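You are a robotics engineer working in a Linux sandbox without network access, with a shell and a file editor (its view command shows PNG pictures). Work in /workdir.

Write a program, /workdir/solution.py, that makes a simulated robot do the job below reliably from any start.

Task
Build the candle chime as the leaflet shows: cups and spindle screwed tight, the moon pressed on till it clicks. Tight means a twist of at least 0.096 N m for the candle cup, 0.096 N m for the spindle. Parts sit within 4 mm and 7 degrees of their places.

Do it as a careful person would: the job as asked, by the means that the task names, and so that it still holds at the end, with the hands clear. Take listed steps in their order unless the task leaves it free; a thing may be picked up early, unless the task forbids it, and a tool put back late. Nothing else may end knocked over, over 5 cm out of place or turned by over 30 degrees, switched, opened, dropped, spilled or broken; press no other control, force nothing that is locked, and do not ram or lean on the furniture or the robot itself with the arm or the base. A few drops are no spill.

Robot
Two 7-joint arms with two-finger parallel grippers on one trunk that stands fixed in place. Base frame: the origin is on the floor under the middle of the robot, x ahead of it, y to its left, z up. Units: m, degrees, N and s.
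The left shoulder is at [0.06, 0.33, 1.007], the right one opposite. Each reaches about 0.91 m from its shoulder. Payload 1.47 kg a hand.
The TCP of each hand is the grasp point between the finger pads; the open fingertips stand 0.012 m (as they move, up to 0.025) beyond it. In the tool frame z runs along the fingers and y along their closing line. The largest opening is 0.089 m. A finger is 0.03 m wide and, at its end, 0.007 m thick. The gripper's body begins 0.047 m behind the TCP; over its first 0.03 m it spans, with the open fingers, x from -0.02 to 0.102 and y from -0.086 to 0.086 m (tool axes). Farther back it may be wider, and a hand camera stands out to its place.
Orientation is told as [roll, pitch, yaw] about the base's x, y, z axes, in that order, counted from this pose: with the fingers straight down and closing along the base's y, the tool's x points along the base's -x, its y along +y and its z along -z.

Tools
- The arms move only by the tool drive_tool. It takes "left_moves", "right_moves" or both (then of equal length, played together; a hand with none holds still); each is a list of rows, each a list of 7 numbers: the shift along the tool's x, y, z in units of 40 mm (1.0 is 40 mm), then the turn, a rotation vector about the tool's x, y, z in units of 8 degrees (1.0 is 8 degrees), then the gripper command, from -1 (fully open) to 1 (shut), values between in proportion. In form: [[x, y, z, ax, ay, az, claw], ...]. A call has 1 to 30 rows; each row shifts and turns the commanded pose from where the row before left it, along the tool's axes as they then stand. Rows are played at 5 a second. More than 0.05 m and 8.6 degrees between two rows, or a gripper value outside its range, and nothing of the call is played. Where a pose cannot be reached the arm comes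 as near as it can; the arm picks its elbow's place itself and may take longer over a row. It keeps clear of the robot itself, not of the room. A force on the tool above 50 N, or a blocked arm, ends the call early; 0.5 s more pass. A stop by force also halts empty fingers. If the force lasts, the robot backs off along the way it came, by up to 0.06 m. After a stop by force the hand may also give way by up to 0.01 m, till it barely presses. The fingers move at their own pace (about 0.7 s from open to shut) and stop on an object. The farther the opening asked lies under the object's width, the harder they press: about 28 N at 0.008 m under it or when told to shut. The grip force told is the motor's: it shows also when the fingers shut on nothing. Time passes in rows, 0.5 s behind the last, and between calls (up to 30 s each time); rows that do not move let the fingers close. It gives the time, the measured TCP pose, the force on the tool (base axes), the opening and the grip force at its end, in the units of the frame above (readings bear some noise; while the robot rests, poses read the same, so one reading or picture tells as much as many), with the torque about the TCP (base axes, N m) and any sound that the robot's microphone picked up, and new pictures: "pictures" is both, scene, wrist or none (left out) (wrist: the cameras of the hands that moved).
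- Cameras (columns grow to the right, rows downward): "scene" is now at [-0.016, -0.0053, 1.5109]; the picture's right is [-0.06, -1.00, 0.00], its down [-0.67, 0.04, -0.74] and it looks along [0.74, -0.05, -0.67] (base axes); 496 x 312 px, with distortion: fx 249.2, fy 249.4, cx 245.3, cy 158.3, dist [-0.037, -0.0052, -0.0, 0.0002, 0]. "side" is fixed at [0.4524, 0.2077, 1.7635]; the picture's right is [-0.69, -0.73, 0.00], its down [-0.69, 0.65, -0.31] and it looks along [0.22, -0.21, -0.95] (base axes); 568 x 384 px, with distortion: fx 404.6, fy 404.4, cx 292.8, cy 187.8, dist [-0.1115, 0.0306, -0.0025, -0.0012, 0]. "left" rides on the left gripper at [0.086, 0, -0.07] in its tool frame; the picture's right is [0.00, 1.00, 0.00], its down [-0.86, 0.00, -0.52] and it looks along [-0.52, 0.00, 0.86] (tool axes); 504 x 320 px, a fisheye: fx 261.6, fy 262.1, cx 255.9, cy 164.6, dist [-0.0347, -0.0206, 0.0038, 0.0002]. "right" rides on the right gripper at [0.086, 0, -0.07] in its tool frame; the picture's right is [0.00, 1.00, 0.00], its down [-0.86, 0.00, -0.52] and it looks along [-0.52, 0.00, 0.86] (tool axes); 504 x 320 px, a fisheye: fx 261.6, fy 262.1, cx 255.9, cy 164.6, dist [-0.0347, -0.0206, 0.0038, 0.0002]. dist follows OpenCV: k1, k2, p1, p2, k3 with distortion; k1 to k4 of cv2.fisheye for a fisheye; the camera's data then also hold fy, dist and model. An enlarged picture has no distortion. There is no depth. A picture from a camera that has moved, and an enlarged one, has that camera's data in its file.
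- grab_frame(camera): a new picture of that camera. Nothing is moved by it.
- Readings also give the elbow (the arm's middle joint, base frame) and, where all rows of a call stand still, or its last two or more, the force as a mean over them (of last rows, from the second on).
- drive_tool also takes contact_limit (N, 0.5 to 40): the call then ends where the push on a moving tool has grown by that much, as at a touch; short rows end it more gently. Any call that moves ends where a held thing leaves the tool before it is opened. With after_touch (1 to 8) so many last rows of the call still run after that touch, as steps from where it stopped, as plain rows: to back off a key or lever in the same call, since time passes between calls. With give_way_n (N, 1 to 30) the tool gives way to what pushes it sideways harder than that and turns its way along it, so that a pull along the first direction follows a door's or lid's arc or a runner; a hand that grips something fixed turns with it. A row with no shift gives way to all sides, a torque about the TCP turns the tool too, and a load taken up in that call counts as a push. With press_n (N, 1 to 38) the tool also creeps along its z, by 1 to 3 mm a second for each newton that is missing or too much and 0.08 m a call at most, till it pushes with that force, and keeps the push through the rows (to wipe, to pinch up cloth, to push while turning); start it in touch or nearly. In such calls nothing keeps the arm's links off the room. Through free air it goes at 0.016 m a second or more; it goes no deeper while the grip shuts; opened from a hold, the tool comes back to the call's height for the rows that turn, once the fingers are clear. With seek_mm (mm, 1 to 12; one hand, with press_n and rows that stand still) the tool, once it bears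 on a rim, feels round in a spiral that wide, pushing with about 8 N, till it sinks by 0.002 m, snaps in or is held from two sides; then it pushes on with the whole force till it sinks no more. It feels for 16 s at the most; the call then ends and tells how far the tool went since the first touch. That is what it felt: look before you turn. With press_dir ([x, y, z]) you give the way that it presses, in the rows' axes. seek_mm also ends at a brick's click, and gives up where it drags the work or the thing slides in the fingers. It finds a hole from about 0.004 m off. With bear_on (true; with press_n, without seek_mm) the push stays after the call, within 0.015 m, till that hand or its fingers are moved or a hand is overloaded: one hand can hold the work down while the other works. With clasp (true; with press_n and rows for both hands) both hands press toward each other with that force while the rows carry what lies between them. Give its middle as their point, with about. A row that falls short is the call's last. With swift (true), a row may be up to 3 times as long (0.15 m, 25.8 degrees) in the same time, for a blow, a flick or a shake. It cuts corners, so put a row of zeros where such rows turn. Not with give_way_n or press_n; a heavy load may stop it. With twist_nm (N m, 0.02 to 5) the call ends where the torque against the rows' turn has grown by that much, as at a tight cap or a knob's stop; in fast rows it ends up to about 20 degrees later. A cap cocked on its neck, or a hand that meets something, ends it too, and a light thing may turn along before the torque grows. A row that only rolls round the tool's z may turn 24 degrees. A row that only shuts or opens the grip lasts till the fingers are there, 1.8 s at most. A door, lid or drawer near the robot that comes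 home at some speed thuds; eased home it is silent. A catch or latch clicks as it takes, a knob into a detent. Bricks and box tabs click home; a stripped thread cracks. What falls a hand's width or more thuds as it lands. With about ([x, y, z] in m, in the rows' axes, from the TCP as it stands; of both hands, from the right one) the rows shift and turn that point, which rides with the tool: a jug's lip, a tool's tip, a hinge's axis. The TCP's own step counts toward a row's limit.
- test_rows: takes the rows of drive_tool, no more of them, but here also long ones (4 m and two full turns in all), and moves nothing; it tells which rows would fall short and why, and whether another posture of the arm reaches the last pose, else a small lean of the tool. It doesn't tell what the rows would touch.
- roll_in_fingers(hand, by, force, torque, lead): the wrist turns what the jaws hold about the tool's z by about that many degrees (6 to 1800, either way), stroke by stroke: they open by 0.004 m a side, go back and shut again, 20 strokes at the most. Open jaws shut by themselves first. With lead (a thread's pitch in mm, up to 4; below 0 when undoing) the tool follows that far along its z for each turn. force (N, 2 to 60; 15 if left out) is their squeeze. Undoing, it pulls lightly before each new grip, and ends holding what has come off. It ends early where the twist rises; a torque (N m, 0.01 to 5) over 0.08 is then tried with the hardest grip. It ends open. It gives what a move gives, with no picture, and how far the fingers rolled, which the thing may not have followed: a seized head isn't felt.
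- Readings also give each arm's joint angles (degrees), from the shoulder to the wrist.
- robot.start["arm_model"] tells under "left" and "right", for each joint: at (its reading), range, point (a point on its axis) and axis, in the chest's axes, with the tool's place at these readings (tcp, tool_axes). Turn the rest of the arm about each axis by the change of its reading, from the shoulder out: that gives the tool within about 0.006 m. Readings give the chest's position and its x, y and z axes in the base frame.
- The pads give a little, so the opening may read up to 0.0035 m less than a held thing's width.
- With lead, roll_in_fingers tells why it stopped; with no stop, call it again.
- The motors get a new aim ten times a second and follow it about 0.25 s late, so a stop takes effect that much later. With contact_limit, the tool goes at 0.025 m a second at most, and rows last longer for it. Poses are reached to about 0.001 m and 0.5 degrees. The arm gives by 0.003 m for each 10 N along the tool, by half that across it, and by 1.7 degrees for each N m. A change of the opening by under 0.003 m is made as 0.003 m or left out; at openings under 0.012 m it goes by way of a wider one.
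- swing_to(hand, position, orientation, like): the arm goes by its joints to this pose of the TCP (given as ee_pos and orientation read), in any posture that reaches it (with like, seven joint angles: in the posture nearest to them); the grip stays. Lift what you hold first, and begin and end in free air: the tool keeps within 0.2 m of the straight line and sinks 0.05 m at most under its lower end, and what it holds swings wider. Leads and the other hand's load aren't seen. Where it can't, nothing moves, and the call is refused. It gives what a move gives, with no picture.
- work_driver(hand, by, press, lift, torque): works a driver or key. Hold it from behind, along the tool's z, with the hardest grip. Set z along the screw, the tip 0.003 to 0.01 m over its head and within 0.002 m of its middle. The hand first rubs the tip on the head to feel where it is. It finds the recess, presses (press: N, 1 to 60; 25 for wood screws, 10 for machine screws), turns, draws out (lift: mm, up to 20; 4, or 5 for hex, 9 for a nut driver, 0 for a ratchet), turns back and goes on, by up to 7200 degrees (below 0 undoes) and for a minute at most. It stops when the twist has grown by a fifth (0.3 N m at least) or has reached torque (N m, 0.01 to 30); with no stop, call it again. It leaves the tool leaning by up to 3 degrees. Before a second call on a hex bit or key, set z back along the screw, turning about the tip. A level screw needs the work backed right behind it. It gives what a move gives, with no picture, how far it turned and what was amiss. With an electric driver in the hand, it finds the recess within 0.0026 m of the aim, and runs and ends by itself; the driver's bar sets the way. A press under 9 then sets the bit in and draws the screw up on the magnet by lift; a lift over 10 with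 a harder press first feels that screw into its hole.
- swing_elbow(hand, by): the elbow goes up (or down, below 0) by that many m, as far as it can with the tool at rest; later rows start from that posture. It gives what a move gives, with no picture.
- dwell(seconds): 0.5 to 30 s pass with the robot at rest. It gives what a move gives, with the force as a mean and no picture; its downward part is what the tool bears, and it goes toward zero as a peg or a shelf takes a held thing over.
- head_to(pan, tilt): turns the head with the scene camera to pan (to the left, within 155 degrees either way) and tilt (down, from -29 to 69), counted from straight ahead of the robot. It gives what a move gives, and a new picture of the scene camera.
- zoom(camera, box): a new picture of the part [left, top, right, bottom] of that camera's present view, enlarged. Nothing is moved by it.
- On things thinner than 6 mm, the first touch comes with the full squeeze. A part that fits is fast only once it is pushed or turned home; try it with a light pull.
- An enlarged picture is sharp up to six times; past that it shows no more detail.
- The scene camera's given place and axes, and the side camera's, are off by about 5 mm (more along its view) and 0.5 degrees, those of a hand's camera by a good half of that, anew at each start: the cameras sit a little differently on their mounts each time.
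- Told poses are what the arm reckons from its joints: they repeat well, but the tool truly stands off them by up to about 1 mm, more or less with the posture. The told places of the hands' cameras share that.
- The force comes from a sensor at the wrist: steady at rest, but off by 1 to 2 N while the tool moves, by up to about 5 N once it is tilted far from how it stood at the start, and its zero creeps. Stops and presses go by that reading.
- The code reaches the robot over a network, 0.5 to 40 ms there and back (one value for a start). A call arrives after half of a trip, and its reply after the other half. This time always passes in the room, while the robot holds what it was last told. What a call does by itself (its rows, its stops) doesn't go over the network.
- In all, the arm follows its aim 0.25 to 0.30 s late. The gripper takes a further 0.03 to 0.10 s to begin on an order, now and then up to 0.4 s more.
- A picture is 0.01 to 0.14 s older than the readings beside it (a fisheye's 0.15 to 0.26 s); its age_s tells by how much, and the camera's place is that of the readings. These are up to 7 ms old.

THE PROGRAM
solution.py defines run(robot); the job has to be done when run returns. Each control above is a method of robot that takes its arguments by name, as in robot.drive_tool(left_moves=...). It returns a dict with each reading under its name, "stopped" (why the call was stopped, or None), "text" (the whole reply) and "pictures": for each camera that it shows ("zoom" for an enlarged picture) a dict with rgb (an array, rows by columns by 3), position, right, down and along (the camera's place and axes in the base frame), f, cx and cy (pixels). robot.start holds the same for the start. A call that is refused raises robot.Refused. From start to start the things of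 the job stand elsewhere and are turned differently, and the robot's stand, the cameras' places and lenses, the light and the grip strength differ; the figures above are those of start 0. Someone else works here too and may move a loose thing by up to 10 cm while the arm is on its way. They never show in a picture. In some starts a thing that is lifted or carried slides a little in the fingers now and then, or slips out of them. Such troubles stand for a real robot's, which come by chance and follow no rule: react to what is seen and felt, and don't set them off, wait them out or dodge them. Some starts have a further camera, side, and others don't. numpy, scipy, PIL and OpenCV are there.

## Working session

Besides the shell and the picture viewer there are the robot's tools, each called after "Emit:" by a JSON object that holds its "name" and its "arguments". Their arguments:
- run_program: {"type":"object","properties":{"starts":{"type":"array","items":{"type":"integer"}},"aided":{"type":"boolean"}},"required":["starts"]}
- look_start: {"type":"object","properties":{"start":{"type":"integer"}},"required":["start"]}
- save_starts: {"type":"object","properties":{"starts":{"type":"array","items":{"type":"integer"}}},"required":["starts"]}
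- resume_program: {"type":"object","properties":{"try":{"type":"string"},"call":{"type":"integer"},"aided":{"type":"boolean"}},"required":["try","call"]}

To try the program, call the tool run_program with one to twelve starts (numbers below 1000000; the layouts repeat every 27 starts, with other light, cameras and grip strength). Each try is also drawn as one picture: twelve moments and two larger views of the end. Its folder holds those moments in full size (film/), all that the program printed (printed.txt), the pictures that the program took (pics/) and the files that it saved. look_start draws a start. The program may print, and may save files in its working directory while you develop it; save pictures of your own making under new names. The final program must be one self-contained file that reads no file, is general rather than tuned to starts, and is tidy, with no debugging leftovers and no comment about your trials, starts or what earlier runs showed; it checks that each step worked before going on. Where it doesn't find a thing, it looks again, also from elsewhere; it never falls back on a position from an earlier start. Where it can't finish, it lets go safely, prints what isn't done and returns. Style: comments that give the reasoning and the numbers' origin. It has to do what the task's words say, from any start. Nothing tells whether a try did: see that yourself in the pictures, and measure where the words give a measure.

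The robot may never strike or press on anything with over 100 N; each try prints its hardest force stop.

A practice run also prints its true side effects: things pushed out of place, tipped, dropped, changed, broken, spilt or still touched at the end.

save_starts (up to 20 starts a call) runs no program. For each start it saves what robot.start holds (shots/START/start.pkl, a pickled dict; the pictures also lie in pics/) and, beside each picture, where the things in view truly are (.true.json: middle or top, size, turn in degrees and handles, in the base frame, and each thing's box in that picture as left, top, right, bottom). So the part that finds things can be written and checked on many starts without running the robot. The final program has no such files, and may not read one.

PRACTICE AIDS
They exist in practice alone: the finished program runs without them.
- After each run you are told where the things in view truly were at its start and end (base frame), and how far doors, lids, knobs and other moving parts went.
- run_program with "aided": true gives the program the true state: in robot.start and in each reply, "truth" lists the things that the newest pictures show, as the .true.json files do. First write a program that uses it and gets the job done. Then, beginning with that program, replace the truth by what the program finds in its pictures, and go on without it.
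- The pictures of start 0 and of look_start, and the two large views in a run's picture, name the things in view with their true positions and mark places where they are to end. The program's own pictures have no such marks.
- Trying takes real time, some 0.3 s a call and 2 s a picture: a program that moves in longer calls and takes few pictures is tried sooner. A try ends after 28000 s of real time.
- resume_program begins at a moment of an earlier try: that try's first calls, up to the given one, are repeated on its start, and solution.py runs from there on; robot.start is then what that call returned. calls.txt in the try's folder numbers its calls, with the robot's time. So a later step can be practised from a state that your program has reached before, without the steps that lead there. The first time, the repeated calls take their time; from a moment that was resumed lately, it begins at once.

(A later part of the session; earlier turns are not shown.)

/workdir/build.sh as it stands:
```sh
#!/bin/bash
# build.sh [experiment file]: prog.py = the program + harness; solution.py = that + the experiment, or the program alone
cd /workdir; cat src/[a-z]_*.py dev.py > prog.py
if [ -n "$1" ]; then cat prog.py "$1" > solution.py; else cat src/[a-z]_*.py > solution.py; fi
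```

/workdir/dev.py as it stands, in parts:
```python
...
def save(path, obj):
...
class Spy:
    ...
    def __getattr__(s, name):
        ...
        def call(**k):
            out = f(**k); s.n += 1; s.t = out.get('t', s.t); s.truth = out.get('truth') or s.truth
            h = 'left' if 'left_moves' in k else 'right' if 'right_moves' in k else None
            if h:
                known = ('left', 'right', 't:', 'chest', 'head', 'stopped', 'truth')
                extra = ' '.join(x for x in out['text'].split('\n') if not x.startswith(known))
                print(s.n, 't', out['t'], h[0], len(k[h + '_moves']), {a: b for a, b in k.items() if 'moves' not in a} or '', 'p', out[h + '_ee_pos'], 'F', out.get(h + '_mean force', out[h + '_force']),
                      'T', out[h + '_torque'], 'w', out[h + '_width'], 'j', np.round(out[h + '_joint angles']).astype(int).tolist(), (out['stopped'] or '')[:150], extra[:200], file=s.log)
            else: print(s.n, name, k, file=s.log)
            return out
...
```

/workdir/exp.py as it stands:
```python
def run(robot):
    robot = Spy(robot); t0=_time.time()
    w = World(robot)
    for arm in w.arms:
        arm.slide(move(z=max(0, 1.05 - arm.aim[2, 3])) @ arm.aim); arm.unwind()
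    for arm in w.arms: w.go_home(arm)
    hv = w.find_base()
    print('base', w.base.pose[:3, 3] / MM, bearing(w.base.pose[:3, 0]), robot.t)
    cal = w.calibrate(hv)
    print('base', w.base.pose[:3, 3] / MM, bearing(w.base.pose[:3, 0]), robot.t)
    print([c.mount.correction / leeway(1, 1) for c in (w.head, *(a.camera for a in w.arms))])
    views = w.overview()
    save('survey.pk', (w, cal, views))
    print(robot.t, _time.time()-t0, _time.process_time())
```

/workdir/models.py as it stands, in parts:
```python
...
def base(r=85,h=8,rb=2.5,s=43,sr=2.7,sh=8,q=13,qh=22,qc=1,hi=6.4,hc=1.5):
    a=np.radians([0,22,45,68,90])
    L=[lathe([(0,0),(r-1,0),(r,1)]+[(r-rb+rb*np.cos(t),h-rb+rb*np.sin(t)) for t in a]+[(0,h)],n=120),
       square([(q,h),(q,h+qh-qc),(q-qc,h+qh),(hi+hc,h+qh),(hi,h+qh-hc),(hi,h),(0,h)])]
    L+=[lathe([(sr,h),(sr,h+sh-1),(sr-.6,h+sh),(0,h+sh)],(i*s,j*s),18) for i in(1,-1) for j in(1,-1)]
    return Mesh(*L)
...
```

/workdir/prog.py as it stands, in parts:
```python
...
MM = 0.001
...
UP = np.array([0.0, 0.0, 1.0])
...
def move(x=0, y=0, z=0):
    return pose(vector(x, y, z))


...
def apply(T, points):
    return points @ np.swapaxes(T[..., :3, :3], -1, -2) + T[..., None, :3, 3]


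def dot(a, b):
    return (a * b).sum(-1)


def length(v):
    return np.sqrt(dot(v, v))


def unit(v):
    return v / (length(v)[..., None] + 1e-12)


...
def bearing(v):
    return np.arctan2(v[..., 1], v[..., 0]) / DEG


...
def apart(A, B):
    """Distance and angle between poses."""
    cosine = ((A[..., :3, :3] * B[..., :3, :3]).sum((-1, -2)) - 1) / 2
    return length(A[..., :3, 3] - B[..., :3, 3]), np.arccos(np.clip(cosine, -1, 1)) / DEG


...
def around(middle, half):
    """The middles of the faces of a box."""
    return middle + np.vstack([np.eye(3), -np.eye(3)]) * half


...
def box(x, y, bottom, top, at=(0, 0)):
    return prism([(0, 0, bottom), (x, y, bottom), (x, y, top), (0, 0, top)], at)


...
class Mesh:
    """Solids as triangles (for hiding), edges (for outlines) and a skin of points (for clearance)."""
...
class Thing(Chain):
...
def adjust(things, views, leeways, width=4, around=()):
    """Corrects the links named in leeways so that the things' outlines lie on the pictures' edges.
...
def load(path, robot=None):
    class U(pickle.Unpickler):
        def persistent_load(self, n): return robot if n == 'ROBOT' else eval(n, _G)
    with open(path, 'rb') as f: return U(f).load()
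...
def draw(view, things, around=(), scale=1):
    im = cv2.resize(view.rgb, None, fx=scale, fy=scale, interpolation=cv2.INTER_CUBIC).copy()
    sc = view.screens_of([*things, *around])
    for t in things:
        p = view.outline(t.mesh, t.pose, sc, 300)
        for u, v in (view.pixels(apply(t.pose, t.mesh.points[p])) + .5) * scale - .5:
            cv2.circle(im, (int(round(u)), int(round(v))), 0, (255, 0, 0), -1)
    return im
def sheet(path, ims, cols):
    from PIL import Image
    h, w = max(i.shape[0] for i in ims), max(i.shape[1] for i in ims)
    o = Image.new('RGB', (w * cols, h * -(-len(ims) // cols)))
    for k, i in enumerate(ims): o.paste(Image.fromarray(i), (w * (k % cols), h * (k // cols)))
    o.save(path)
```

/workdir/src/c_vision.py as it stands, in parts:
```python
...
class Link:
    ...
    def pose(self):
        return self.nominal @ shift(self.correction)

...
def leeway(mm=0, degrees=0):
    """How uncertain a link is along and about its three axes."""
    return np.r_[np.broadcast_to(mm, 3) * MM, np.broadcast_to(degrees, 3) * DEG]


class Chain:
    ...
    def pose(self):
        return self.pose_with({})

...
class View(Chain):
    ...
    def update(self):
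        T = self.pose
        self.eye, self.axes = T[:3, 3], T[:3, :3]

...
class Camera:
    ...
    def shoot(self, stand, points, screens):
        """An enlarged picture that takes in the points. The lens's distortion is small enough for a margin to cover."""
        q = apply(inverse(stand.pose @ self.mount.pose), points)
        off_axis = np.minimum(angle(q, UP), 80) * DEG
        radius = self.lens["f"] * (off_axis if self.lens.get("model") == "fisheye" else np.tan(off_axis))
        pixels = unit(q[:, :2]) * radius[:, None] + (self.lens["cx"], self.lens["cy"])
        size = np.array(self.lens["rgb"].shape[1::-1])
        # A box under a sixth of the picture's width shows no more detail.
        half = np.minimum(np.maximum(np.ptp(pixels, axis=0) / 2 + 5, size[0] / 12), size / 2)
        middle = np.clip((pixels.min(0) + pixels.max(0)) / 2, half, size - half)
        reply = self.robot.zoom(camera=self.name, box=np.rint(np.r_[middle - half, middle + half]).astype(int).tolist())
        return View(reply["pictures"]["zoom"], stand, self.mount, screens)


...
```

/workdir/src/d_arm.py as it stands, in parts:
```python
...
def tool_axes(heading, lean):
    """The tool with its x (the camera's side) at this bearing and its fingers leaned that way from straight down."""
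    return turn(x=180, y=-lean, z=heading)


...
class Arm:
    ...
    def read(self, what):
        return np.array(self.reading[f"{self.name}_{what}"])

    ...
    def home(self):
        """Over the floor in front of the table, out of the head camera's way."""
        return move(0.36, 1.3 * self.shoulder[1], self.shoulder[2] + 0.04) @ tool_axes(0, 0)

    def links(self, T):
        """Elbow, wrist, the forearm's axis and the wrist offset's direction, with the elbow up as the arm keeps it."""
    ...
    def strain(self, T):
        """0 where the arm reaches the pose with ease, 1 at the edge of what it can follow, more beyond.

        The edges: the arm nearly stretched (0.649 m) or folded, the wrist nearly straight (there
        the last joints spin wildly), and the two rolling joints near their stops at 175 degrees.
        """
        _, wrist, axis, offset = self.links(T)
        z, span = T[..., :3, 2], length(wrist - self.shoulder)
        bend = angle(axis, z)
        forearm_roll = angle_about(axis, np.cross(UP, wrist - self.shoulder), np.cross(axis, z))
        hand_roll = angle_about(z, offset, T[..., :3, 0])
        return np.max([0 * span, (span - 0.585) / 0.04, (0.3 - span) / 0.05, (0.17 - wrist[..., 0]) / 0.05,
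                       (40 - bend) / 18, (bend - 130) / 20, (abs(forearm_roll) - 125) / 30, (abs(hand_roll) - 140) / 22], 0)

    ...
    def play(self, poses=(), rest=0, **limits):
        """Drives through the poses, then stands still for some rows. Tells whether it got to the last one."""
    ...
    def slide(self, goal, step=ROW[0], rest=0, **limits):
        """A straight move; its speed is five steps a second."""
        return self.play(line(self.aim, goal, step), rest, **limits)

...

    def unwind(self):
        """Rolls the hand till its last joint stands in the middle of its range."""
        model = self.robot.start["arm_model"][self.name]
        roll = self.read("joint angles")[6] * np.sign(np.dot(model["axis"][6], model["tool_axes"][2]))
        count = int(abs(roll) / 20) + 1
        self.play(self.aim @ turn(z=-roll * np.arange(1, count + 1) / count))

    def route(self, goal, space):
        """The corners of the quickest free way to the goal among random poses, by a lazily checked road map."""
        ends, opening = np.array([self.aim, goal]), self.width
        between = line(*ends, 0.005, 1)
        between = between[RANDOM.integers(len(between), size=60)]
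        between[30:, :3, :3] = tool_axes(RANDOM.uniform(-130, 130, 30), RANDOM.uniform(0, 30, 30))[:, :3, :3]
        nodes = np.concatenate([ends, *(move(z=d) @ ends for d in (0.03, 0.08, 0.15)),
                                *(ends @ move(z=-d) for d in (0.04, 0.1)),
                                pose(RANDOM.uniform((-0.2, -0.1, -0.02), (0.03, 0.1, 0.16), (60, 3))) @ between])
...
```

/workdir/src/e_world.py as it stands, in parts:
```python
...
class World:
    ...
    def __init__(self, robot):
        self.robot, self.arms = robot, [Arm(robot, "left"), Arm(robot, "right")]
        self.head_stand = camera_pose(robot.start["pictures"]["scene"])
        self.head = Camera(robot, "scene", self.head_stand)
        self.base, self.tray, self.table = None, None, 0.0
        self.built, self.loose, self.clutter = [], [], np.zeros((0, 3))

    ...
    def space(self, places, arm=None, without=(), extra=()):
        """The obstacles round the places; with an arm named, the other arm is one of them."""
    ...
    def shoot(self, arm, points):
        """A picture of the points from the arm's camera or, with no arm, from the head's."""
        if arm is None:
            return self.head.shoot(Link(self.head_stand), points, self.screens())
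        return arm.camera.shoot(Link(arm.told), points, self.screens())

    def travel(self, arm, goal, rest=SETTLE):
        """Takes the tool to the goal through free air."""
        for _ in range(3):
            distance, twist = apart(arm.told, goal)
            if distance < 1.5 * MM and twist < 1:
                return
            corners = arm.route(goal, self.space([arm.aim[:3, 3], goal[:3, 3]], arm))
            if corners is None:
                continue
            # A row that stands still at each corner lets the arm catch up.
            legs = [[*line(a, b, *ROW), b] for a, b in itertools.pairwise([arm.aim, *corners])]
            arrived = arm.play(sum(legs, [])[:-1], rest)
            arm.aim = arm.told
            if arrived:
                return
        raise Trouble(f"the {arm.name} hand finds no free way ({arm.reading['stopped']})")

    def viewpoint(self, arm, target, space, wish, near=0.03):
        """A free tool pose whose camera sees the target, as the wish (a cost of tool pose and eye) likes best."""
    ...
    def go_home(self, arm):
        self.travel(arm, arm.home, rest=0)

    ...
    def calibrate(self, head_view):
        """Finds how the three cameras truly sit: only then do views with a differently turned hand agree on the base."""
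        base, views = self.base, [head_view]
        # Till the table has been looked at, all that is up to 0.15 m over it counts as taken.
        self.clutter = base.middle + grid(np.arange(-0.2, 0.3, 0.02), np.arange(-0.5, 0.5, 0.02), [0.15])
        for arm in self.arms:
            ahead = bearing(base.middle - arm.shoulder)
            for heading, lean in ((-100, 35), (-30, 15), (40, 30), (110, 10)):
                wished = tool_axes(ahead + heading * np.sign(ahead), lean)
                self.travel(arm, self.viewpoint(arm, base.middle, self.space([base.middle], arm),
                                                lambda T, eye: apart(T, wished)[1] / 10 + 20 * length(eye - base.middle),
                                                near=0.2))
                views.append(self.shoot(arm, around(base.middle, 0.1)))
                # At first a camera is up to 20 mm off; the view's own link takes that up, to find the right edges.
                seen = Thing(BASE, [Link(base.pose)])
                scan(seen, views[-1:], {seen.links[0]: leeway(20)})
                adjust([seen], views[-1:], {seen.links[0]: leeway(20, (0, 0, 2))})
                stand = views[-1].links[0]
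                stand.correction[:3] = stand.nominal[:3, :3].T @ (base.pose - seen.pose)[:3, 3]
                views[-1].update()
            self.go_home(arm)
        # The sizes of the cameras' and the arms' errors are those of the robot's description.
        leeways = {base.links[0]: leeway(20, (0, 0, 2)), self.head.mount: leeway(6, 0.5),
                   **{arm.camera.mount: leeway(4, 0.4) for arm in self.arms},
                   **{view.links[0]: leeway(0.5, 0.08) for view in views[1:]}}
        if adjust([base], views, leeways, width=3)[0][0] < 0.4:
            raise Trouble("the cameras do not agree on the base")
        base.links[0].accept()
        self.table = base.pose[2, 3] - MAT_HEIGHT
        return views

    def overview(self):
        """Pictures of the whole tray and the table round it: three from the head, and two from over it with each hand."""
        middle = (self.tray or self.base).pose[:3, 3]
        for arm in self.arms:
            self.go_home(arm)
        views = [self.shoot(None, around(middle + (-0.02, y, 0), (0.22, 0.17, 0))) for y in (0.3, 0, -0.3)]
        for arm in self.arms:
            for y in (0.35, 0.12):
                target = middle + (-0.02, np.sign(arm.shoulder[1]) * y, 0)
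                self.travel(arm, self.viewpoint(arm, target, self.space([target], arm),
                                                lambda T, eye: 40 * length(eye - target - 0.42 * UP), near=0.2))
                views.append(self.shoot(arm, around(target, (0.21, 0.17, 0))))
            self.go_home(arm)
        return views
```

```bash
cd /workdir; cut -c1-190 runs/014_start0/log.txt
```

```text
1 t 0.8 l 1  p [0.3976, 0.2376, 1.0611] F [-0.02, 0.01, -0.04] T [-0.02, 0.0, 0.0] w 0.0887 j [36, -26, -16, 126, -7, 80, -157]  
2 t 2.9 l 8  p [0.398, 0.2379, 1.0608] F [-0.2, 0.1, 0.7] T [0.0, -0.04, 0.0] w 0.0887 j [7, -25, 7, 126, 3, 80, -10]  
3 t 3.6 r 1  p [0.4463, -0.1229, 1.0508] F [0.0, 0.0, -0.2] T [0.0, 0.0, 0.0] w 0.0887 j [43, -8, -14, 112, -2, 76, -150]  
4 t 5.7 r 8  p [0.4465, -0.1229, 1.0505] F [-0.2, 0.2, -0.2] T [-0.03, -0.02, 0.0] w 0.0887 j [31, -8, -3, 112, 0, 76, -1]  
5 t 7.2 l 5  p [0.3602, 0.4287, 1.0474] F [-0.1, -0.6, 0.6] T [0.08, -0.03, 0.0] w 0.0887 j [-7, -33, -9, 133, -5, 79, -14]  
6 t 9.4 r 8  p [0.3592, -0.4299, 1.0476] F [0.0, -0.5, 0.0] T [0.06, 0.02, 0.0] w 0.0887 j [13, -36, -24, 133, -14, 81, -4]  
7 head_to {'pan': 0, 'tilt': 47}
8 zoom {'camera': 'scene', 'box': [83, 75, 412, 244]}
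9 zoom {'camera': 'scene', 'box': [214, 110, 297, 193]}
10 t 15.4 l 16  p [0.5393, -0.0448, 0.9662] F [-0.15, -0.06, 0.44] T [-0.03, -0.04, -0.02] w 0.0887 j [27, 43, 40, 67, -54, 98, 133]  
11 t 16.7 l 4  p [0.5364, -0.0463, 0.9688] F [-0.35, -0.04, 0.25] T [-0.03, -0.03, -0.02] w 0.0887 j [27, 42, 40, 67, -54, 98, 133]  
12 zoom {'camera': 'left', 'box': [294, 71, 418, 214]}
13 t 20.1 l 12  p [0.6848, -0.0102, 0.9657] F [-0.09, 0.08, 0.21] T [0.0, -0.05, 0.0] w 0.0887 j [-1, 50, 56, 68, -53, 69, 53]  
14 zoom {'camera': 'left', 'box': [187, 41, 361, 215]}
15 t 23.5 l 12  p [0.6817, -0.0121, 0.9751] F [0.05, 0.05, -0.05] T [0.0, 0.01, -0.01] w 0.0887 j [-21, 62, 78, 76, -48, 58, -22]  
16 zoom {'camera': 'left', 'box': [159, 81, 316, 238]}
17 t 26.8 l 12  p [0.6214, 0.0023, 0.9654] F [-0.15, -0.21, 0.13] T [0.02, -0.01, 0.0] w 0.0887 j [-14, 61, 81, 70, -55, 85, -82]  
18 zoom {'camera': 'left', 'box': [137, 83, 262, 202]}
19 t 31.1 l 18  p [0.3591, 0.4287, 1.049] F [-0.4, -0.4, 0.0] T [0.06, -0.06, 0.0] w 0.0887 j [-125, 57, 135, 130, -37, 96, 22]  
20 t 34.7 r 14  p [0.594, -0.0751, 0.9767] F [0.51, 0.78, 0.36] T [-0.04, 0.05, -0.04] w 0.0887 j [28, 34, 15, 73, -37, 90, 124]  
21 zoom {'camera': 'right', 'box': [103, 122, 246, 274]}
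22 t 38.2 r 12  p [0.7119, -0.1267, 0.9639] F [0.26, 0.53, -0.14] T [-0.06, -0.02, -0.01] w 0.0887 j [1, 35, 27, 77, -28, 60, 41]  
23 zoom {'camera': 'right', 'box': [108, 71, 269, 236]}
24 t 41.7 r 13  p [0.6699, -0.074, 0.9712] F [-0.53, 0.26, 0.3] T [-0.02, -0.04, -0.01] w 0.0887 j [-28, 36, 57, 95, -13, 42, -37]  
25 zoom {'camera': 'right', 'box': [198, 74, 348, 225]}
26 t 45.1 r 12  p [0.6651, -0.0593, 0.9745] F [-0.28, -0.32, 0.12] T [0.04, 0.0, 0.01] w 0.0887 j [-17, 49, 62, 70, -30, 73, -95]  
27 zoom {'camera': 'right', 'box': [190, 83, 316, 212]}
28 t 49.2 r 17  p [0.3591, -0.4281, 1.0468] F [-0.4, -0.2, 0.1] T [0.02, -0.05, 0.01] w 0.0887 j [-145, 44, 143, 132, -25, 86, 8]  
29 t 50.1 l 1  p [0.3607, 0.4293, 1.0467] F [-0.3, -0.1, 0.1] T [0.01, -0.05, 0.0] w 0.0887 j [-125, 57, 134, 130, -37, 96, 21]  
30 zoom {'camera': 'scene', 'box': [138, 119, 229, 208]}
31 zoom {'camera': 'scene', 'box': [210, 119, 301, 208]}
32 zoom {'camera': 'scene', 'box': [281, 119, 373, 208]}
33 t 53.1 l 11  p [0.6458, 0.2903, 1.067] F [0.62, -0.36, 0.55] T [-0.01, -0.02, 0.0] w 0.0887 j [-97, -6, 103, 110, -16, 42, 44]  
34 zoom {'camera': 'left', 'box': [157, 59, 347, 286]}
35 t 55.6 l 9  p [0.6448, 0.0585, 1.0691] F [-0.46, -0.27, 0.22] T [-0.03, -0.07, -0.01] w 0.0887 j [-102, -29, 120, 87, 3, 55, 53]  
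36 zoom {'camera': 'left', 'box': [147, 54, 337, 282]}
37 t 58.8 l 12  p [0.3591, 0.428, 1.0475] F [-0.3, 0.4, -0.1] T [-0.05, -0.05, -0.01] w 0.0887 j [-118, 63, 134, 129, -41, 101, 27]  
38 t 61.5 r 10  p [0.6137, -0.4188, 1.0716] F [0.9, 0.77, 0.21] T [-0.09, 0.08, -0.06] w 0.0887 j [-136, -1, 136, 108, -32, 55, 23]  
39 zoom {'camera': 'right', 'box': [49, 10, 254, 260]}
40 t 64.3 r 10  p [0.6442, -0.1414, 1.0548] F [0.31, 1.21, 0.18] T [-0.12, 0.0, -0.09] w 0.0887 j [-126, -10, 147, 103, -22, 46, 60]  
41 zoom {'camera': 'right', 'box': [174, 58, 369, 291]}
42 t 67.2 r 11  p [0.3587, -0.4281, 1.0468] F [-0.9, 0.0, 0.2] T [0.0, -0.1, 0.01] w 0.0887 j [-141, 47, 140, 132, -28, 88, 11]  
```

```bash
cd /workdir; cat > v2.py <<'E'
from prog import *
w,cal,views=load('runs/014_start0/survey.pk')
sheet('pics/m.png',[v.rgb for v in views],4)
print([(v.rgb.shape,v.f) for v in views])
sheet('pics/m2.png',[draw(v,[w.base]) for v in cal[:4]],4)
E
python3 v2.py
```

```text
[((312, 496, 3), 865.7), ((312, 496, 3), 870.8), ((312, 496, 3), 863.2), ((504, 504, 3), 506.5), ((504, 504, 3), 497.1), ((504, 504, 3), 321.0), ((504, 504, 3), 480.2)]
```

View /workdir/pics/m.png

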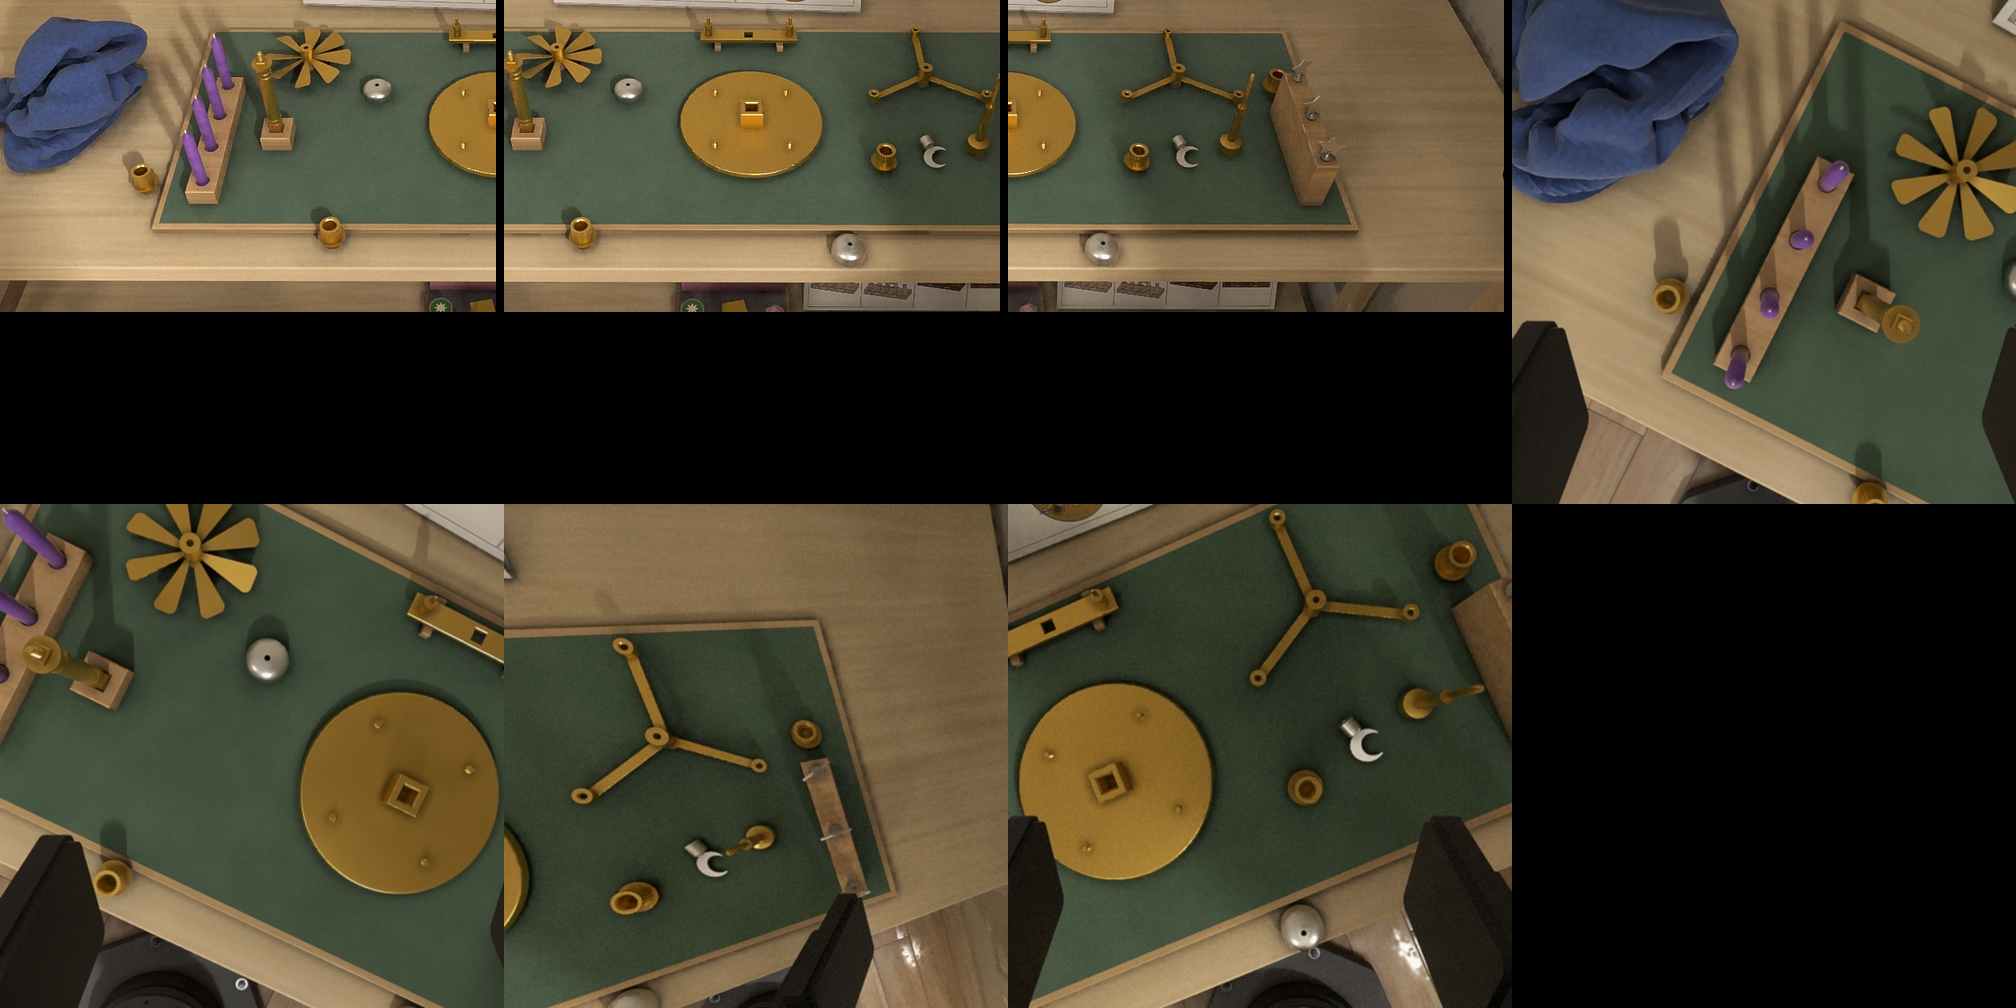

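View /workdir/pics/m2.png

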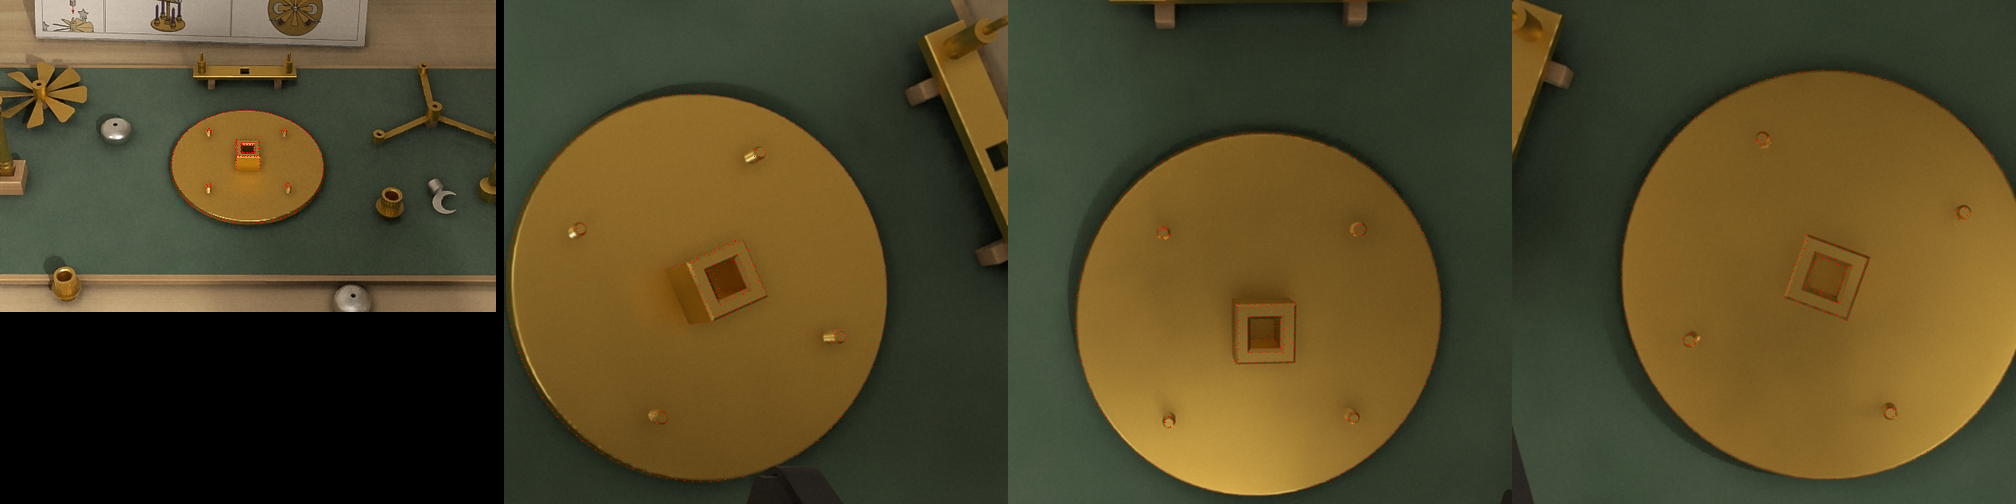

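```bash
cd /workdir; python3 - <<'E'
s=open('src/d_arm.py').read()
a=s.index('    def unwind(self)'); b=s.index('    def route(')
s=s[:a]+'''    def swing_home(self):
        """Goes home by the joints, into the posture that the strain is reckoned for. Needs free air on the way."""
        self.reading = self.robot.swing_to(hand=self.name, position=self.home[:3, 3].tolist(), orientation=[0, 0, 180],
                                           like=[-8, 20, 0, 85, 0, 75, -8])
        self.aim = self.told

    def raise_elbow(self):
        """Long moves let the elbow drift aside, where the joints' stops are not where the strain expects them."""
        rise = self.links(self.aim)[0][2] - self.read("elbow")[2]
        if rise > 0.02:
            self.reading = self.robot.swing_elbow(hand=self.name, by=float(rise))

'''+s[b:]
s=s.replace('''        """Over the floor in front of the table, out of the head camera's way."""
        return move(0.36, 1.3 * self.shoulder[1], self.shoulder[2] + 0.04) @ tool_axes(0, 0)''','''        """Over the table's near side, too high to hide anything on it from the head's camera."""
        return move(0.59, 1.2 * self.shoulder[1], self.shoulder[2] + 0.04) @ tool_axes(0, 0)''')
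s=s.replace('''        The edges: the arm nearly stretched (0.649 m) or folded, the wrist nearly straight (there
        the last joints spin wildly), and the two rolling joints near their stops at 175 degrees.
        """
        _, wrist, axis, offset = self.links(T)
        z, span = T[..., :3, 2], length(wrist - self.shoulder)
''','''        The edges: the arm nearly stretched (0.649 m) or folded, the upper arm nearly upright or the wrist
        nearly straight (there joints spin wildly), and the two rolling joints near their stops at 175 degrees.
        """
        elbow, wrist, axis, offset = self.links(T)
        z, span = T[..., :3, 2], length(wrist - self.shoulder)
        forward = dot(elbow - self.shoulder, unit((wrist - self.shoulder) * (1, 1, 0)))
''')
s=s.replace("(0.17 - wrist[..., 0]) / 0.05,","(0.06 - forward) / 0.05,")
open('src/d_arm.py','w').write(s)
s=open('src/e_world.py').read()
s=s.replace('''            arrived = arm.play(sum(legs, [])[:-1], rest)
            arm.aim = arm.told
            if arrived:
                return
''','''            arrived = arm.play(sum(legs, [])[:-1], rest)
            arm.raise_elbow()
            arm.aim = arm.told
            if arrived:
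                return
''')
s=s.replace('''                self.travel(arm, self.viewpoint(arm, target, self.space([target], arm),
                                                lambda T, eye: 40 * length(eye - target - 0.42 * UP), near=0.2))
                views.append(self.shoot(arm, around(target, (0.21, 0.17, 0))))''','''
                def wish(T, eye):
                    return 40 * length(eye - target - 0.42 * UP) + apart(T, tool_axes(0, 25))[1] / 15

                self.travel(arm, self.viewpoint(arm, target, self.space([target], arm), wish, near=0.2))
                views.append(self.shoot(arm, around(target, (0.21, 0.17, 0))))''')
s=s.replace("(0.22, 0.17, 0))) for y in (0.3, 0, -0.3)]","(0.22, 0.1, 0))) for y in (0.26, 0, -0.26)]")
s=s.replace('''                views[-1].update()
            self.go_home(arm)
''','''                views[-1].update()
            self.fingers.append(self.shoot(arm, apply(arm.told, around((0, 0, 0), (0.02, 0.055, 0.015)))))
            self.go_home(arm)
''').replace("        self.built, self.loose,","        self.fingers = []\n        self.built, self.loose,")
s=s.replace("((-100, 35), (-30, 15), (40, 30), (110, 10))","((-100, 35), (0, 20), (100, 10))")
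open('src/e_world.py','w').write(s)
s=open('src/c_vision.py').read()
s=s.replace('''        # A box under a sixth of the picture's width shows no more detail.
        half = np.minimum(np.maximum(np.ptp(pixels, axis=0) / 2 + 5, size[0] / 12), size / 2)''','''        # A box under a sixth of the picture shows no more detail.
        half = np.clip(np.ptp(pixels, axis=0) / 2 + 5, size / 12, size / 2)''')
open('src/c_vision.py','w').write(s)
s=open('dev.py').read()
s=s.replace("            else: print(s.n, name, k, file=s.log)","            else: print(s.n, name, k, *([out['t'], np.round(out[k['hand'] + '_joint angles']).astype(int).tolist(), out[k['hand'] + '_ee_pos'], out['stopped'] or ''] if 'hand' in k else []), file=s.log)")
open('dev.py','w').write(s)
s=open('exp.py').read()
s=s.replace('''    for arm in w.arms:
        arm.slide(move(z=max(0, 1.05 - arm.aim[2, 3])) @ arm.aim); arm.unwind()
    for arm in w.arms: w.go_home(arm)
''','''    for arm in w.arms:
        arm.slide(move(z=max(0, 1.05 - arm.aim[2, 3])) @ arm.aim); arm.swing_home()
''')
s=s.replace("    print([c.mount.correction / leeway(1, 1) for c in (w.head, *(a.camera for a in w.arms))])\n","").replace("    print('base', w.base.pose[:3, 3] / MM, bearing(w.base.pose[:3, 0]), robot.t)\n    cal","    cal")
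s=s.replace("    save('survey.pk', (w, cal, views))\n    print(robot.t, _time.time()-t0, _time.process_time())","    save('survey.pk', (w, cal, views))")
open('exp.py','w').write(s)
E
./build.sh exp.py
```

```text
(no output)
```

Emit:
{"name": "run_program", "arguments": {"starts": [1,3,9,12], "aided": true}}

```text
start 1: the program ran to its end; ended at 59 s after 38 calls; force stops 0; side effects: none; picture: runs/015_start1/film.png
truly, at the start (base frame, m): chime candle middle [0.587, 0.29, 0.798], turned -90.0 degrees; chime candle middle [0.637, 0.29, 0.798], turned -90.0 degrees; chime candle middle [0.687, 0.29, 0.798], turned -90.0 degrees; chime candle middle [0.737, 0.29, 0.798], turned -90.0 degrees; chime column middle [0.667, 0.22, 0.819], turned -90.0 degrees; bell bar middle [0.837, -0.04, 0.776], turned -90.0 degrees; dome bell middle [0.576, 0.14, 0.757], turned 57.0 degrees; dome bell middle [0.524, -0.114, 0.754], turned 9.0 degrees; star carrier middle [0.782, -0.255, 0.769], turned -90.0 degrees; star striker middle [0.582, -0.375, 0.8], turned -105.0 degrees; star striker middle [0.642, -0.375, 0.8], turned -85.0 degrees; star striker middle [0.702, -0.375, 0.8], turned -65.0 degrees; vane wheel middle [0.792, 0.2, 0.771], turned -90.0 degrees; candle cup middle [0.823, 0.29, 0.764], turned 131.0 degrees; candle cup middle [0.637, -0.182, 0.764], turned 176.0 degrees; candle cup middle [0.563, -0.165, 0.764], turned -111.0 degrees
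truly, at the end (base frame, m): chime candle middle [0.587, 0.29, 0.798], turned -90.0 degrees; chime candle middle [0.637, 0.29, 0.798], turned -90.0 degrees; chime candle middle [0.687, 0.29, 0.798], turned -90.0 degrees; chime candle middle [0.737, 0.29, 0.798], turned -90.0 degrees; chime column middle [0.667, 0.22, 0.819], turned -90.0 degrees; bell bar middle [0.837, -0.04, 0.776], turned -90.0 degrees; dome bell middle [0.576, 0.14, 0.757], turned 57.0 degrees; dome bell middle [0.524, -0.114, 0.754], turned 9.0 degrees; star carrier middle [0.782, -0.255, 0.769], turned -90.0 degrees; star striker middle [0.582, -0.375, 0.8], turned -105.0 degrees; star striker middle [0.642, -0.375, 0.8], turned -85.0 degrees; star striker middle [0.702, -0.375, 0.8], turned -65.0 degrees; vane wheel middle [0.792, 0.2, 0.771], turned -90.0 degrees; candle cup middle [0.823, 0.29, 0.764], turned 131.0 degrees; candle cup middle [0.637, -0.182, 0.764], turned 176.0 degrees; candle cup middle [0.563, -0.165, 0.764], turned -111.0 degrees
base [692.56 -40.29 744.84] -0.24955898342574434 43.9

start 3: the program ran to its end; ended at 58 s after 37 calls; force stops 0; side effects: none; picture: runs/015_start3/film.png
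truly, at the start (base frame, m): chime candle middle [0.587, 0.29, 0.798], turned -90.0 degrees; chime candle middle [0.637, 0.29, 0.798], turned -90.0 degrees; chime candle middle [0.687, 0.29, 0.798], turned -90.0 degrees; chime candle middle [0.737, 0.29, 0.798], turned -90.0 degrees; chime column middle [0.667, 0.22, 0.819], turned -90.0 degrees; bell bar middle [0.837, -0.04, 0.776], turned -90.0 degrees; dome bell middle [0.529, -0.159, 0.755], turned -119.0 degrees; dome bell middle [0.616, -0.206, 0.757], turned 116.0 degrees; star carrier middle [0.782, -0.255, 0.769], turned -90.0 degrees; star striker middle [0.582, -0.375, 0.8], turned -105.0 degrees; star striker middle [0.642, -0.375, 0.8], turned -85.0 degrees; star striker middle [0.702, -0.375, 0.8], turned -65.0 degrees; vane wheel middle [0.792, 0.2, 0.771], turned -90.0 degrees; candle cup middle [0.55, 0.321, 0.764], turned 88.0 degrees; candle cup middle [0.729, 0.115, 0.764], turned 1.0 degrees; candle cup middle [0.515, -0.051, 0.755], turned 57.0 degrees
truly, at the end (base frame, m): chime candle middle [0.587, 0.29, 0.798], turned -90.0 degrees; chime candle middle [0.637, 0.29, 0.798], turned -90.0 degrees; chime candle middle [0.687, 0.29, 0.798], turned -90.0 degrees; chime candle middle [0.737, 0.29, 0.798], turned -90.0 degrees; chime column middle [0.667, 0.22, 0.819], turned -90.0 degrees; bell bar middle [0.837, -0.04, 0.776], turned -90.0 degrees; dome bell middle [0.529, -0.159, 0.755], turned -119.0 degrees; dome bell middle [0.616, -0.206, 0.757], turned 116.0 degrees; star carrier middle [0.782, -0.255, 0.769], turned -90.0 degrees; star striker middle [0.582, -0.375, 0.8], turned -105.0 degrees; star striker middle [0.642, -0.375, 0.8], turned -85.0 degrees; star striker middle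 [0.702, -0.375, 0.8], turned -65.0 degrees; vane wheel middle [0.792, 0.2, 0.771], turned -90.0 degrees; candle cup middle [0.55, 0.321, 0.764], turned 88.0 degrees; candle cup middle [0.729, 0.115, 0.764], turned 1.0 degrees; candle cup middle [0.515, -0.051, 0.755], turned 57.0 degrees
base [692.78 -39.05 744.91] 0.35788722995653255 44.3

start 9: the program ran to its end; ended at 61 s after 37 calls; force stops 0; side effects: none; picture: runs/015_start9/film.png
truly, at the start (base frame, m): chime candle middle [0.587, 0.19, 0.798], turned -90.0 degrees; chime candle middle [0.637, 0.19, 0.798], turned -90.0 degrees; chime candle middle [0.687, 0.19, 0.798], turned -90.0 degrees; chime candle middle [0.737, 0.19, 0.798], turned -90.0 degrees; chime column middle [0.667, 0.12, 0.819], turned -90.0 degrees; bell bar middle [0.837, -0.14, 0.776], turned -90.0 degrees; dome bell middle [0.569, -0.003, 0.757], turned 122.0 degrees; dome bell middle [0.524, -0.267, 0.754], turned -43.0 degrees; star carrier middle [0.782, -0.355, 0.769], turned -90.0 degrees; star striker middle [0.582, -0.475, 0.8], turned -105.0 degrees; star striker middle [0.642, -0.475, 0.8], turned -85.0 degrees; star striker middle [0.702, -0.475, 0.8], turned -65.0 degrees; vane wheel middle [0.792, 0.1, 0.771], turned -90.0 degrees; candle cup middle [0.659, 0.293, 0.755], turned 24.0 degrees; candle cup middle [0.705, 0.052, 0.764], turned -134.0 degrees; candle cup middle [0.66, -0.345, 0.764], turned -96.0 degrees
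truly, at the end (base frame, m): chime candle middle [0.587, 0.19, 0.798], turned -90.0 degrees; chime candle middle [0.637, 0.19, 0.798], turned -90.0 degrees; chime candle middle [0.687, 0.19, 0.798], turned -90.0 degrees; chime candle middle [0.737, 0.19, 0.798], turned -90.0 degrees; chime column middle [0.667, 0.12, 0.819], turned -90.0 degrees; bell bar middle [0.837, -0.14, 0.776], turned -90.0 degrees; dome bell middle [0.569, -0.003, 0.757], turned 122.0 degrees; dome bell middle [0.524, -0.267, 0.754], turned -43.0 degrees; star carrier middle [0.782, -0.355, 0.769], turned -90.0 degrees; star striker middle [0.582, -0.475, 0.8], turned -105.0 degrees; star striker middle [0.642, -0.475, 0.8], turned -85.0 degrees; star striker middle [0.702, -0.475, 0.8], turned -65.0 degrees; vane wheel middle [0.792, 0.1, 0.771], turned -90.0 degrees; candle cup middle [0.659, 0.293, 0.755], turned 24.0 degrees; candle cup middle [0.705, 0.052, 0.764], turned -134.0 degrees; candle cup middle [0.66, -0.345, 0.764], turned -96.0 degrees
base [ 692.01 -140.5   745.44] 0.160511080994636 45.9

start 12: the program ran to its end; ended at 60 s after 38 calls; force stops 0; side effects: none; picture: runs/015_start12/film.png
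truly, at the start (base frame, m): chime candle middle [0.587, 0.34, 0.798], turned -90.0 degrees; chime candle middle [0.637, 0.34, 0.798], turned -90.0 degrees; chime candle middle [0.687, 0.34, 0.798], turned -90.0 degrees; chime candle middle [0.737, 0.34, 0.798], turned -90.0 degrees; chime column middle [0.667, 0.27, 0.819], turned -90.0 degrees; bell bar middle [0.837, 0.01, 0.776], turned -90.0 degrees; dome bell middle [0.569, 0.164, 0.757], turned -120.0 degrees; dome bell middle [0.521, -0.16, 0.753], turned 151.0 degrees; star carrier middle [0.782, -0.205, 0.769], turned -90.0 degrees; star striker middle [0.582, -0.325, 0.8], turned -105.0 degrees; star striker middle [0.642, -0.325, 0.8], turned -85.0 degrees; star striker middle [0.702, -0.325, 0.8], turned -65.0 degrees; vane wheel middle [0.792, 0.25, 0.771], turned -90.0 degrees; candle cup middle [0.79, 0.344, 0.764], turned 44.0 degrees; candle cup middle [0.516, 0.033, 0.755], turned -100.0 degrees; candle cup middle [0.66, -0.124, 0.764], turned -170.0 degrees
truly, at the end (base frame, m): chime candle middle [0.587, 0.34, 0.798], turned -90.0 degrees; chime candle middle [0.637, 0.34, 0.798], turned -90.0 degrees; chime candle middle [0.687, 0.34, 0.798], turned -90.0 degrees; chime candle middle [0.737, 0.34, 0.798], turned -90.0 degrees; chime column middle [0.667, 0.27, 0.819], turned -90.0 degrees; bell bar middle [0.837, 0.01, 0.776], turned -90.0 degrees; dome bell middle [0.569, 0.164, 0.757], turned -120.0 degrees; dome bell middle [0.521, -0.16, 0.753], turned 151.0 degrees; star carrier middle [0.782, -0.205, 0.769], turned -90.0 degrees; star striker middle [0.582, -0.325, 0.8], turned -105.0 degrees; star striker middle [0.642, -0.325, 0.8], turned -85.0 degrees; star striker middle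 [0.702, -0.325, 0.8], turned -65.0 degrees; vane wheel middle [0.792, 0.25, 0.771], turned -90.0 degrees; candle cup middle [0.79, 0.344, 0.764], turned 44.0 degrees; candle cup middle [0.516, 0.033, 0.755], turned -100.0 degrees; candle cup middle [0.66, -0.124, 0.764], turned -170.0 degrees
base [692.44  10.2  744.8 ] -0.19350321506726378 46.1
```

```bash
cd /workdir; grep -v zoom runs/015_start9/log.txt | sed 's/F \[.*\] w/w/' | cut -c1-190
```

```text
1 t 1.0 l 2  p [0.4267, 0.1779, 1.0501] w 0.089 j [39, -16, -14, 120, -4, 76, -154]  
2 swing_to {'hand': 'left', 'position': [0.59, 0.396, 1.0472000000000001], 'orientation': [0, 0, 180], 'like': [-8, 20, 0, 85, 0, 75, -8]} 4.7 [-13, 11, 6, 90, -1, 79, -6] [0.5904, 0.3964, 1
3 t 5.5 r 1  p [0.4182, -0.1969, 1.0502] w 0.089 j [80, -30, -47, 121, -22, 81, -139]  
4 swing_to {'hand': 'right', 'position': [0.59, -0.396, 1.0472000000000001], 'orientation': [0, 0, 180], 'like': [-8, 20, 0, 85, 0, 75, -8]} 8.8 [1, 11, -9, 90, 2, 79, -8] [0.5901, -0.3964, 
5 head_to {'pan': 0, 'tilt': 47}
8 t 15.2 l 16  p [0.5248, -0.1005, 0.9605] w 0.089 j [39, 37, 20, 71, -37, 81, 120]  
10 t 19.3 l 15  p [0.6825, -0.0847, 0.9643] w 0.089 j [10, 45, 38, 71, -38, 49, 19]  
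12 t 23.7 l 16  p [0.634, -0.0418, 0.9676] w 0.089 j [-5, 51, 62, 68, -38, 71, -88]  
13 swing_elbow {'hand': 'left', 'by': 0.04246959822171359} 25.1 [12, 39, 28, 70, -8, 64, -102] [0.6345, -0.0409, 0.9674] 
16 t 29.5 l 18  p [0.5898, 0.3951, 1.0468] w 0.089 j [-8, 11, 1, 90, 0, 79, -7]  
17 t 33.5 r 15  p [0.567, -0.0938, 0.9665] w 0.089 j [37, 30, 1, 78, -30, 90, 125]  
19 t 37.8 r 16  p [0.6773, -0.1065, 0.9617] w 0.089 j [5, 24, 18, 94, -12, 44, 11]  
21 t 42.0 r 16  p [0.6711, -0.1841, 0.9599] w 0.089 j [-11, 38, 35, 70, -16, 78, -97]  
24 t 45.9 r 15  p [0.5901, -0.3961, 1.0482] w 0.089 j [-20, 11, 15, 90, -3, 79, -5]  
28 t 48.7 l 9  p [0.6185, 0.1823, 1.071] w 0.089 j [3, 2, 10, 107, 6, 48, 18]  
30 t 51.4 l 9  p [0.632, -0.0328, 1.0659] w 0.089 j [22, 20, 16, 87, -21, 48, 47]  
32 t 54.5 l 11  p [0.5897, 0.3966, 1.0472] w 0.089 j [-8, 11, 1, 91, 0, 78, -7]  
33 t 56.5 r 6  p [0.6178, -0.4951, 1.0709] w 0.089 j [-27, 4, 10, 103, 5, 52, -21]  
35 t 59.2 r 9  p [0.6304, -0.2751, 1.0676] w 0.089 j [-14, -1, 23, 112, -20, 43, 20]  
37 t 61.4 r 4  p [0.5914, -0.395, 1.047] w 0.089 j [-25, 12, 21, 90, -4, 79, -4]  
```

```bash
cd /workdir; cat > v3.py <<'E'
from prog import *
import glob
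ims=[]
for f in sorted(glob.glob('runs/015*/survey.pk')):
    w,cal,views=load(f)
    b=w.base; b.links[0].nominal[2,3]=.749
    for v in cal[1:]:
        v.links[0].correction[:3]+=v.links[0].nominal[:3,:3].T@[0,0,.004]; v.update()
    L={b.links[0]:leeway((20,20,0),(0,0,2)),w.head.mount:leeway((6,6,18),.5),**{a.camera.mount:leeway((3,3,8),.4) for a in w.arms},**{v.links[0]:leeway(.5,.08) for v in cal[1:]}}
    print(f,adjust([b],cal,L,width=8),b.pose[:3,3]/MM)
    for c in (w.head,*(a.camera for a in w.arms)): print('  ',c.mount.correction/leeway(1,1))
    print('  ',np.array([v.links[0].nominal[:3,:3]@v.links[0].correction[:3]/MM for v in cal[1:]]).ravel())
    for v in w.fingers:
        v.update()
        t=Thing(None,[v.links[0]],Mesh(*[box(15,3.5,-25,12,(0,s*48)) for s in(-1,1)]))
        v.screens=np.zeros((0,3,3))
        ims.append(draw(v,[t],scale=2))
    save(f.replace('survey','cal2'),(w,cal,views))
sheet('pics/m.png',[ims[0][200:800],ims[3][200:800]],2)
E
python3 v3.py
```

```text
runs/015_start1/survey.pk [(np.float64(0.8189270008893768), np.int64(3310))] [692.08 -40.12 749.  ]
   [  2.92  -2.06 -13.42  -0.57   0.15  -0.16]
   [ 0.55  1.37 -8.41 -0.11 -0.01  0.24]
   [ 1.9  -0.02 -2.91 -0.02  0.1  -0.19]
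   [-0.14  0.38 -0.41  0.03 -0.27  0.47  0.15  0.37  0.07 -0.13 -0.3   0.4  -0.08  0.11 -0.3   0.17 -0.26  0.04]
runs/015_start12/survey.pk [(np.float64(0.7963801422798178), np.int64(3323))] [692.    10.18 749.  ]
   [  1.37  -4.11 -13.25  -0.2   -0.23  -0.21]
   [-0.22  2.03 -3.3   0.3  -0.12  0.05]
   [-2.03 -0.51 -4.73  0.16  0.08 -0.05]
   [-0.33  0.32 -0.05  0.09 -0.31 -0.45  0.06  0.37  0.59 -0.26 -0.3   0.59  0.07  0.45 -0.24  0.35 -0.53 -0.09]
runs/015_start3/survey.pk [(np.float64(0.8065424919330036), np.int64(3288))] [692.51 -38.88 749.  ]
   [ 3.6  -2.89 -4.47  0.12  0.    0.62]
   [-0.32 -1.03 -4.47  0.29  0.23 -0.76]
   [ 2.13 -0.88  1.43  0.04  0.02 -0.19]
   [ 0.07  0.29  0.7   0.3  -0.11  0.    0.49  0.64 -0.5  -0.34 -0.53  0.46 -0.36 -0.03 -0.65 -0.17 -0.23  0.29]
runs/015_start9/survey.pk [(np.float64(0.7895196688721133), np.int64(3317))] [ 691.66 -140.17  749.  ]
   [  4.25  -6.74 -14.37  -0.05   0.03   0.17]
   [-0.99  2.24 -3.5  -0.07 -0.04  0.09]
   [ 0.57 -0.87 -0.74 -0.13 -0.03 -0.17]
   [-0.17  0.16 -0.04 -0.24  0.05  0.45 -0.02  0.03 -0.46 -0.31 -0.15  0.52  0.27  0.53  0.02  0.45 -0.58 -0.33]
```

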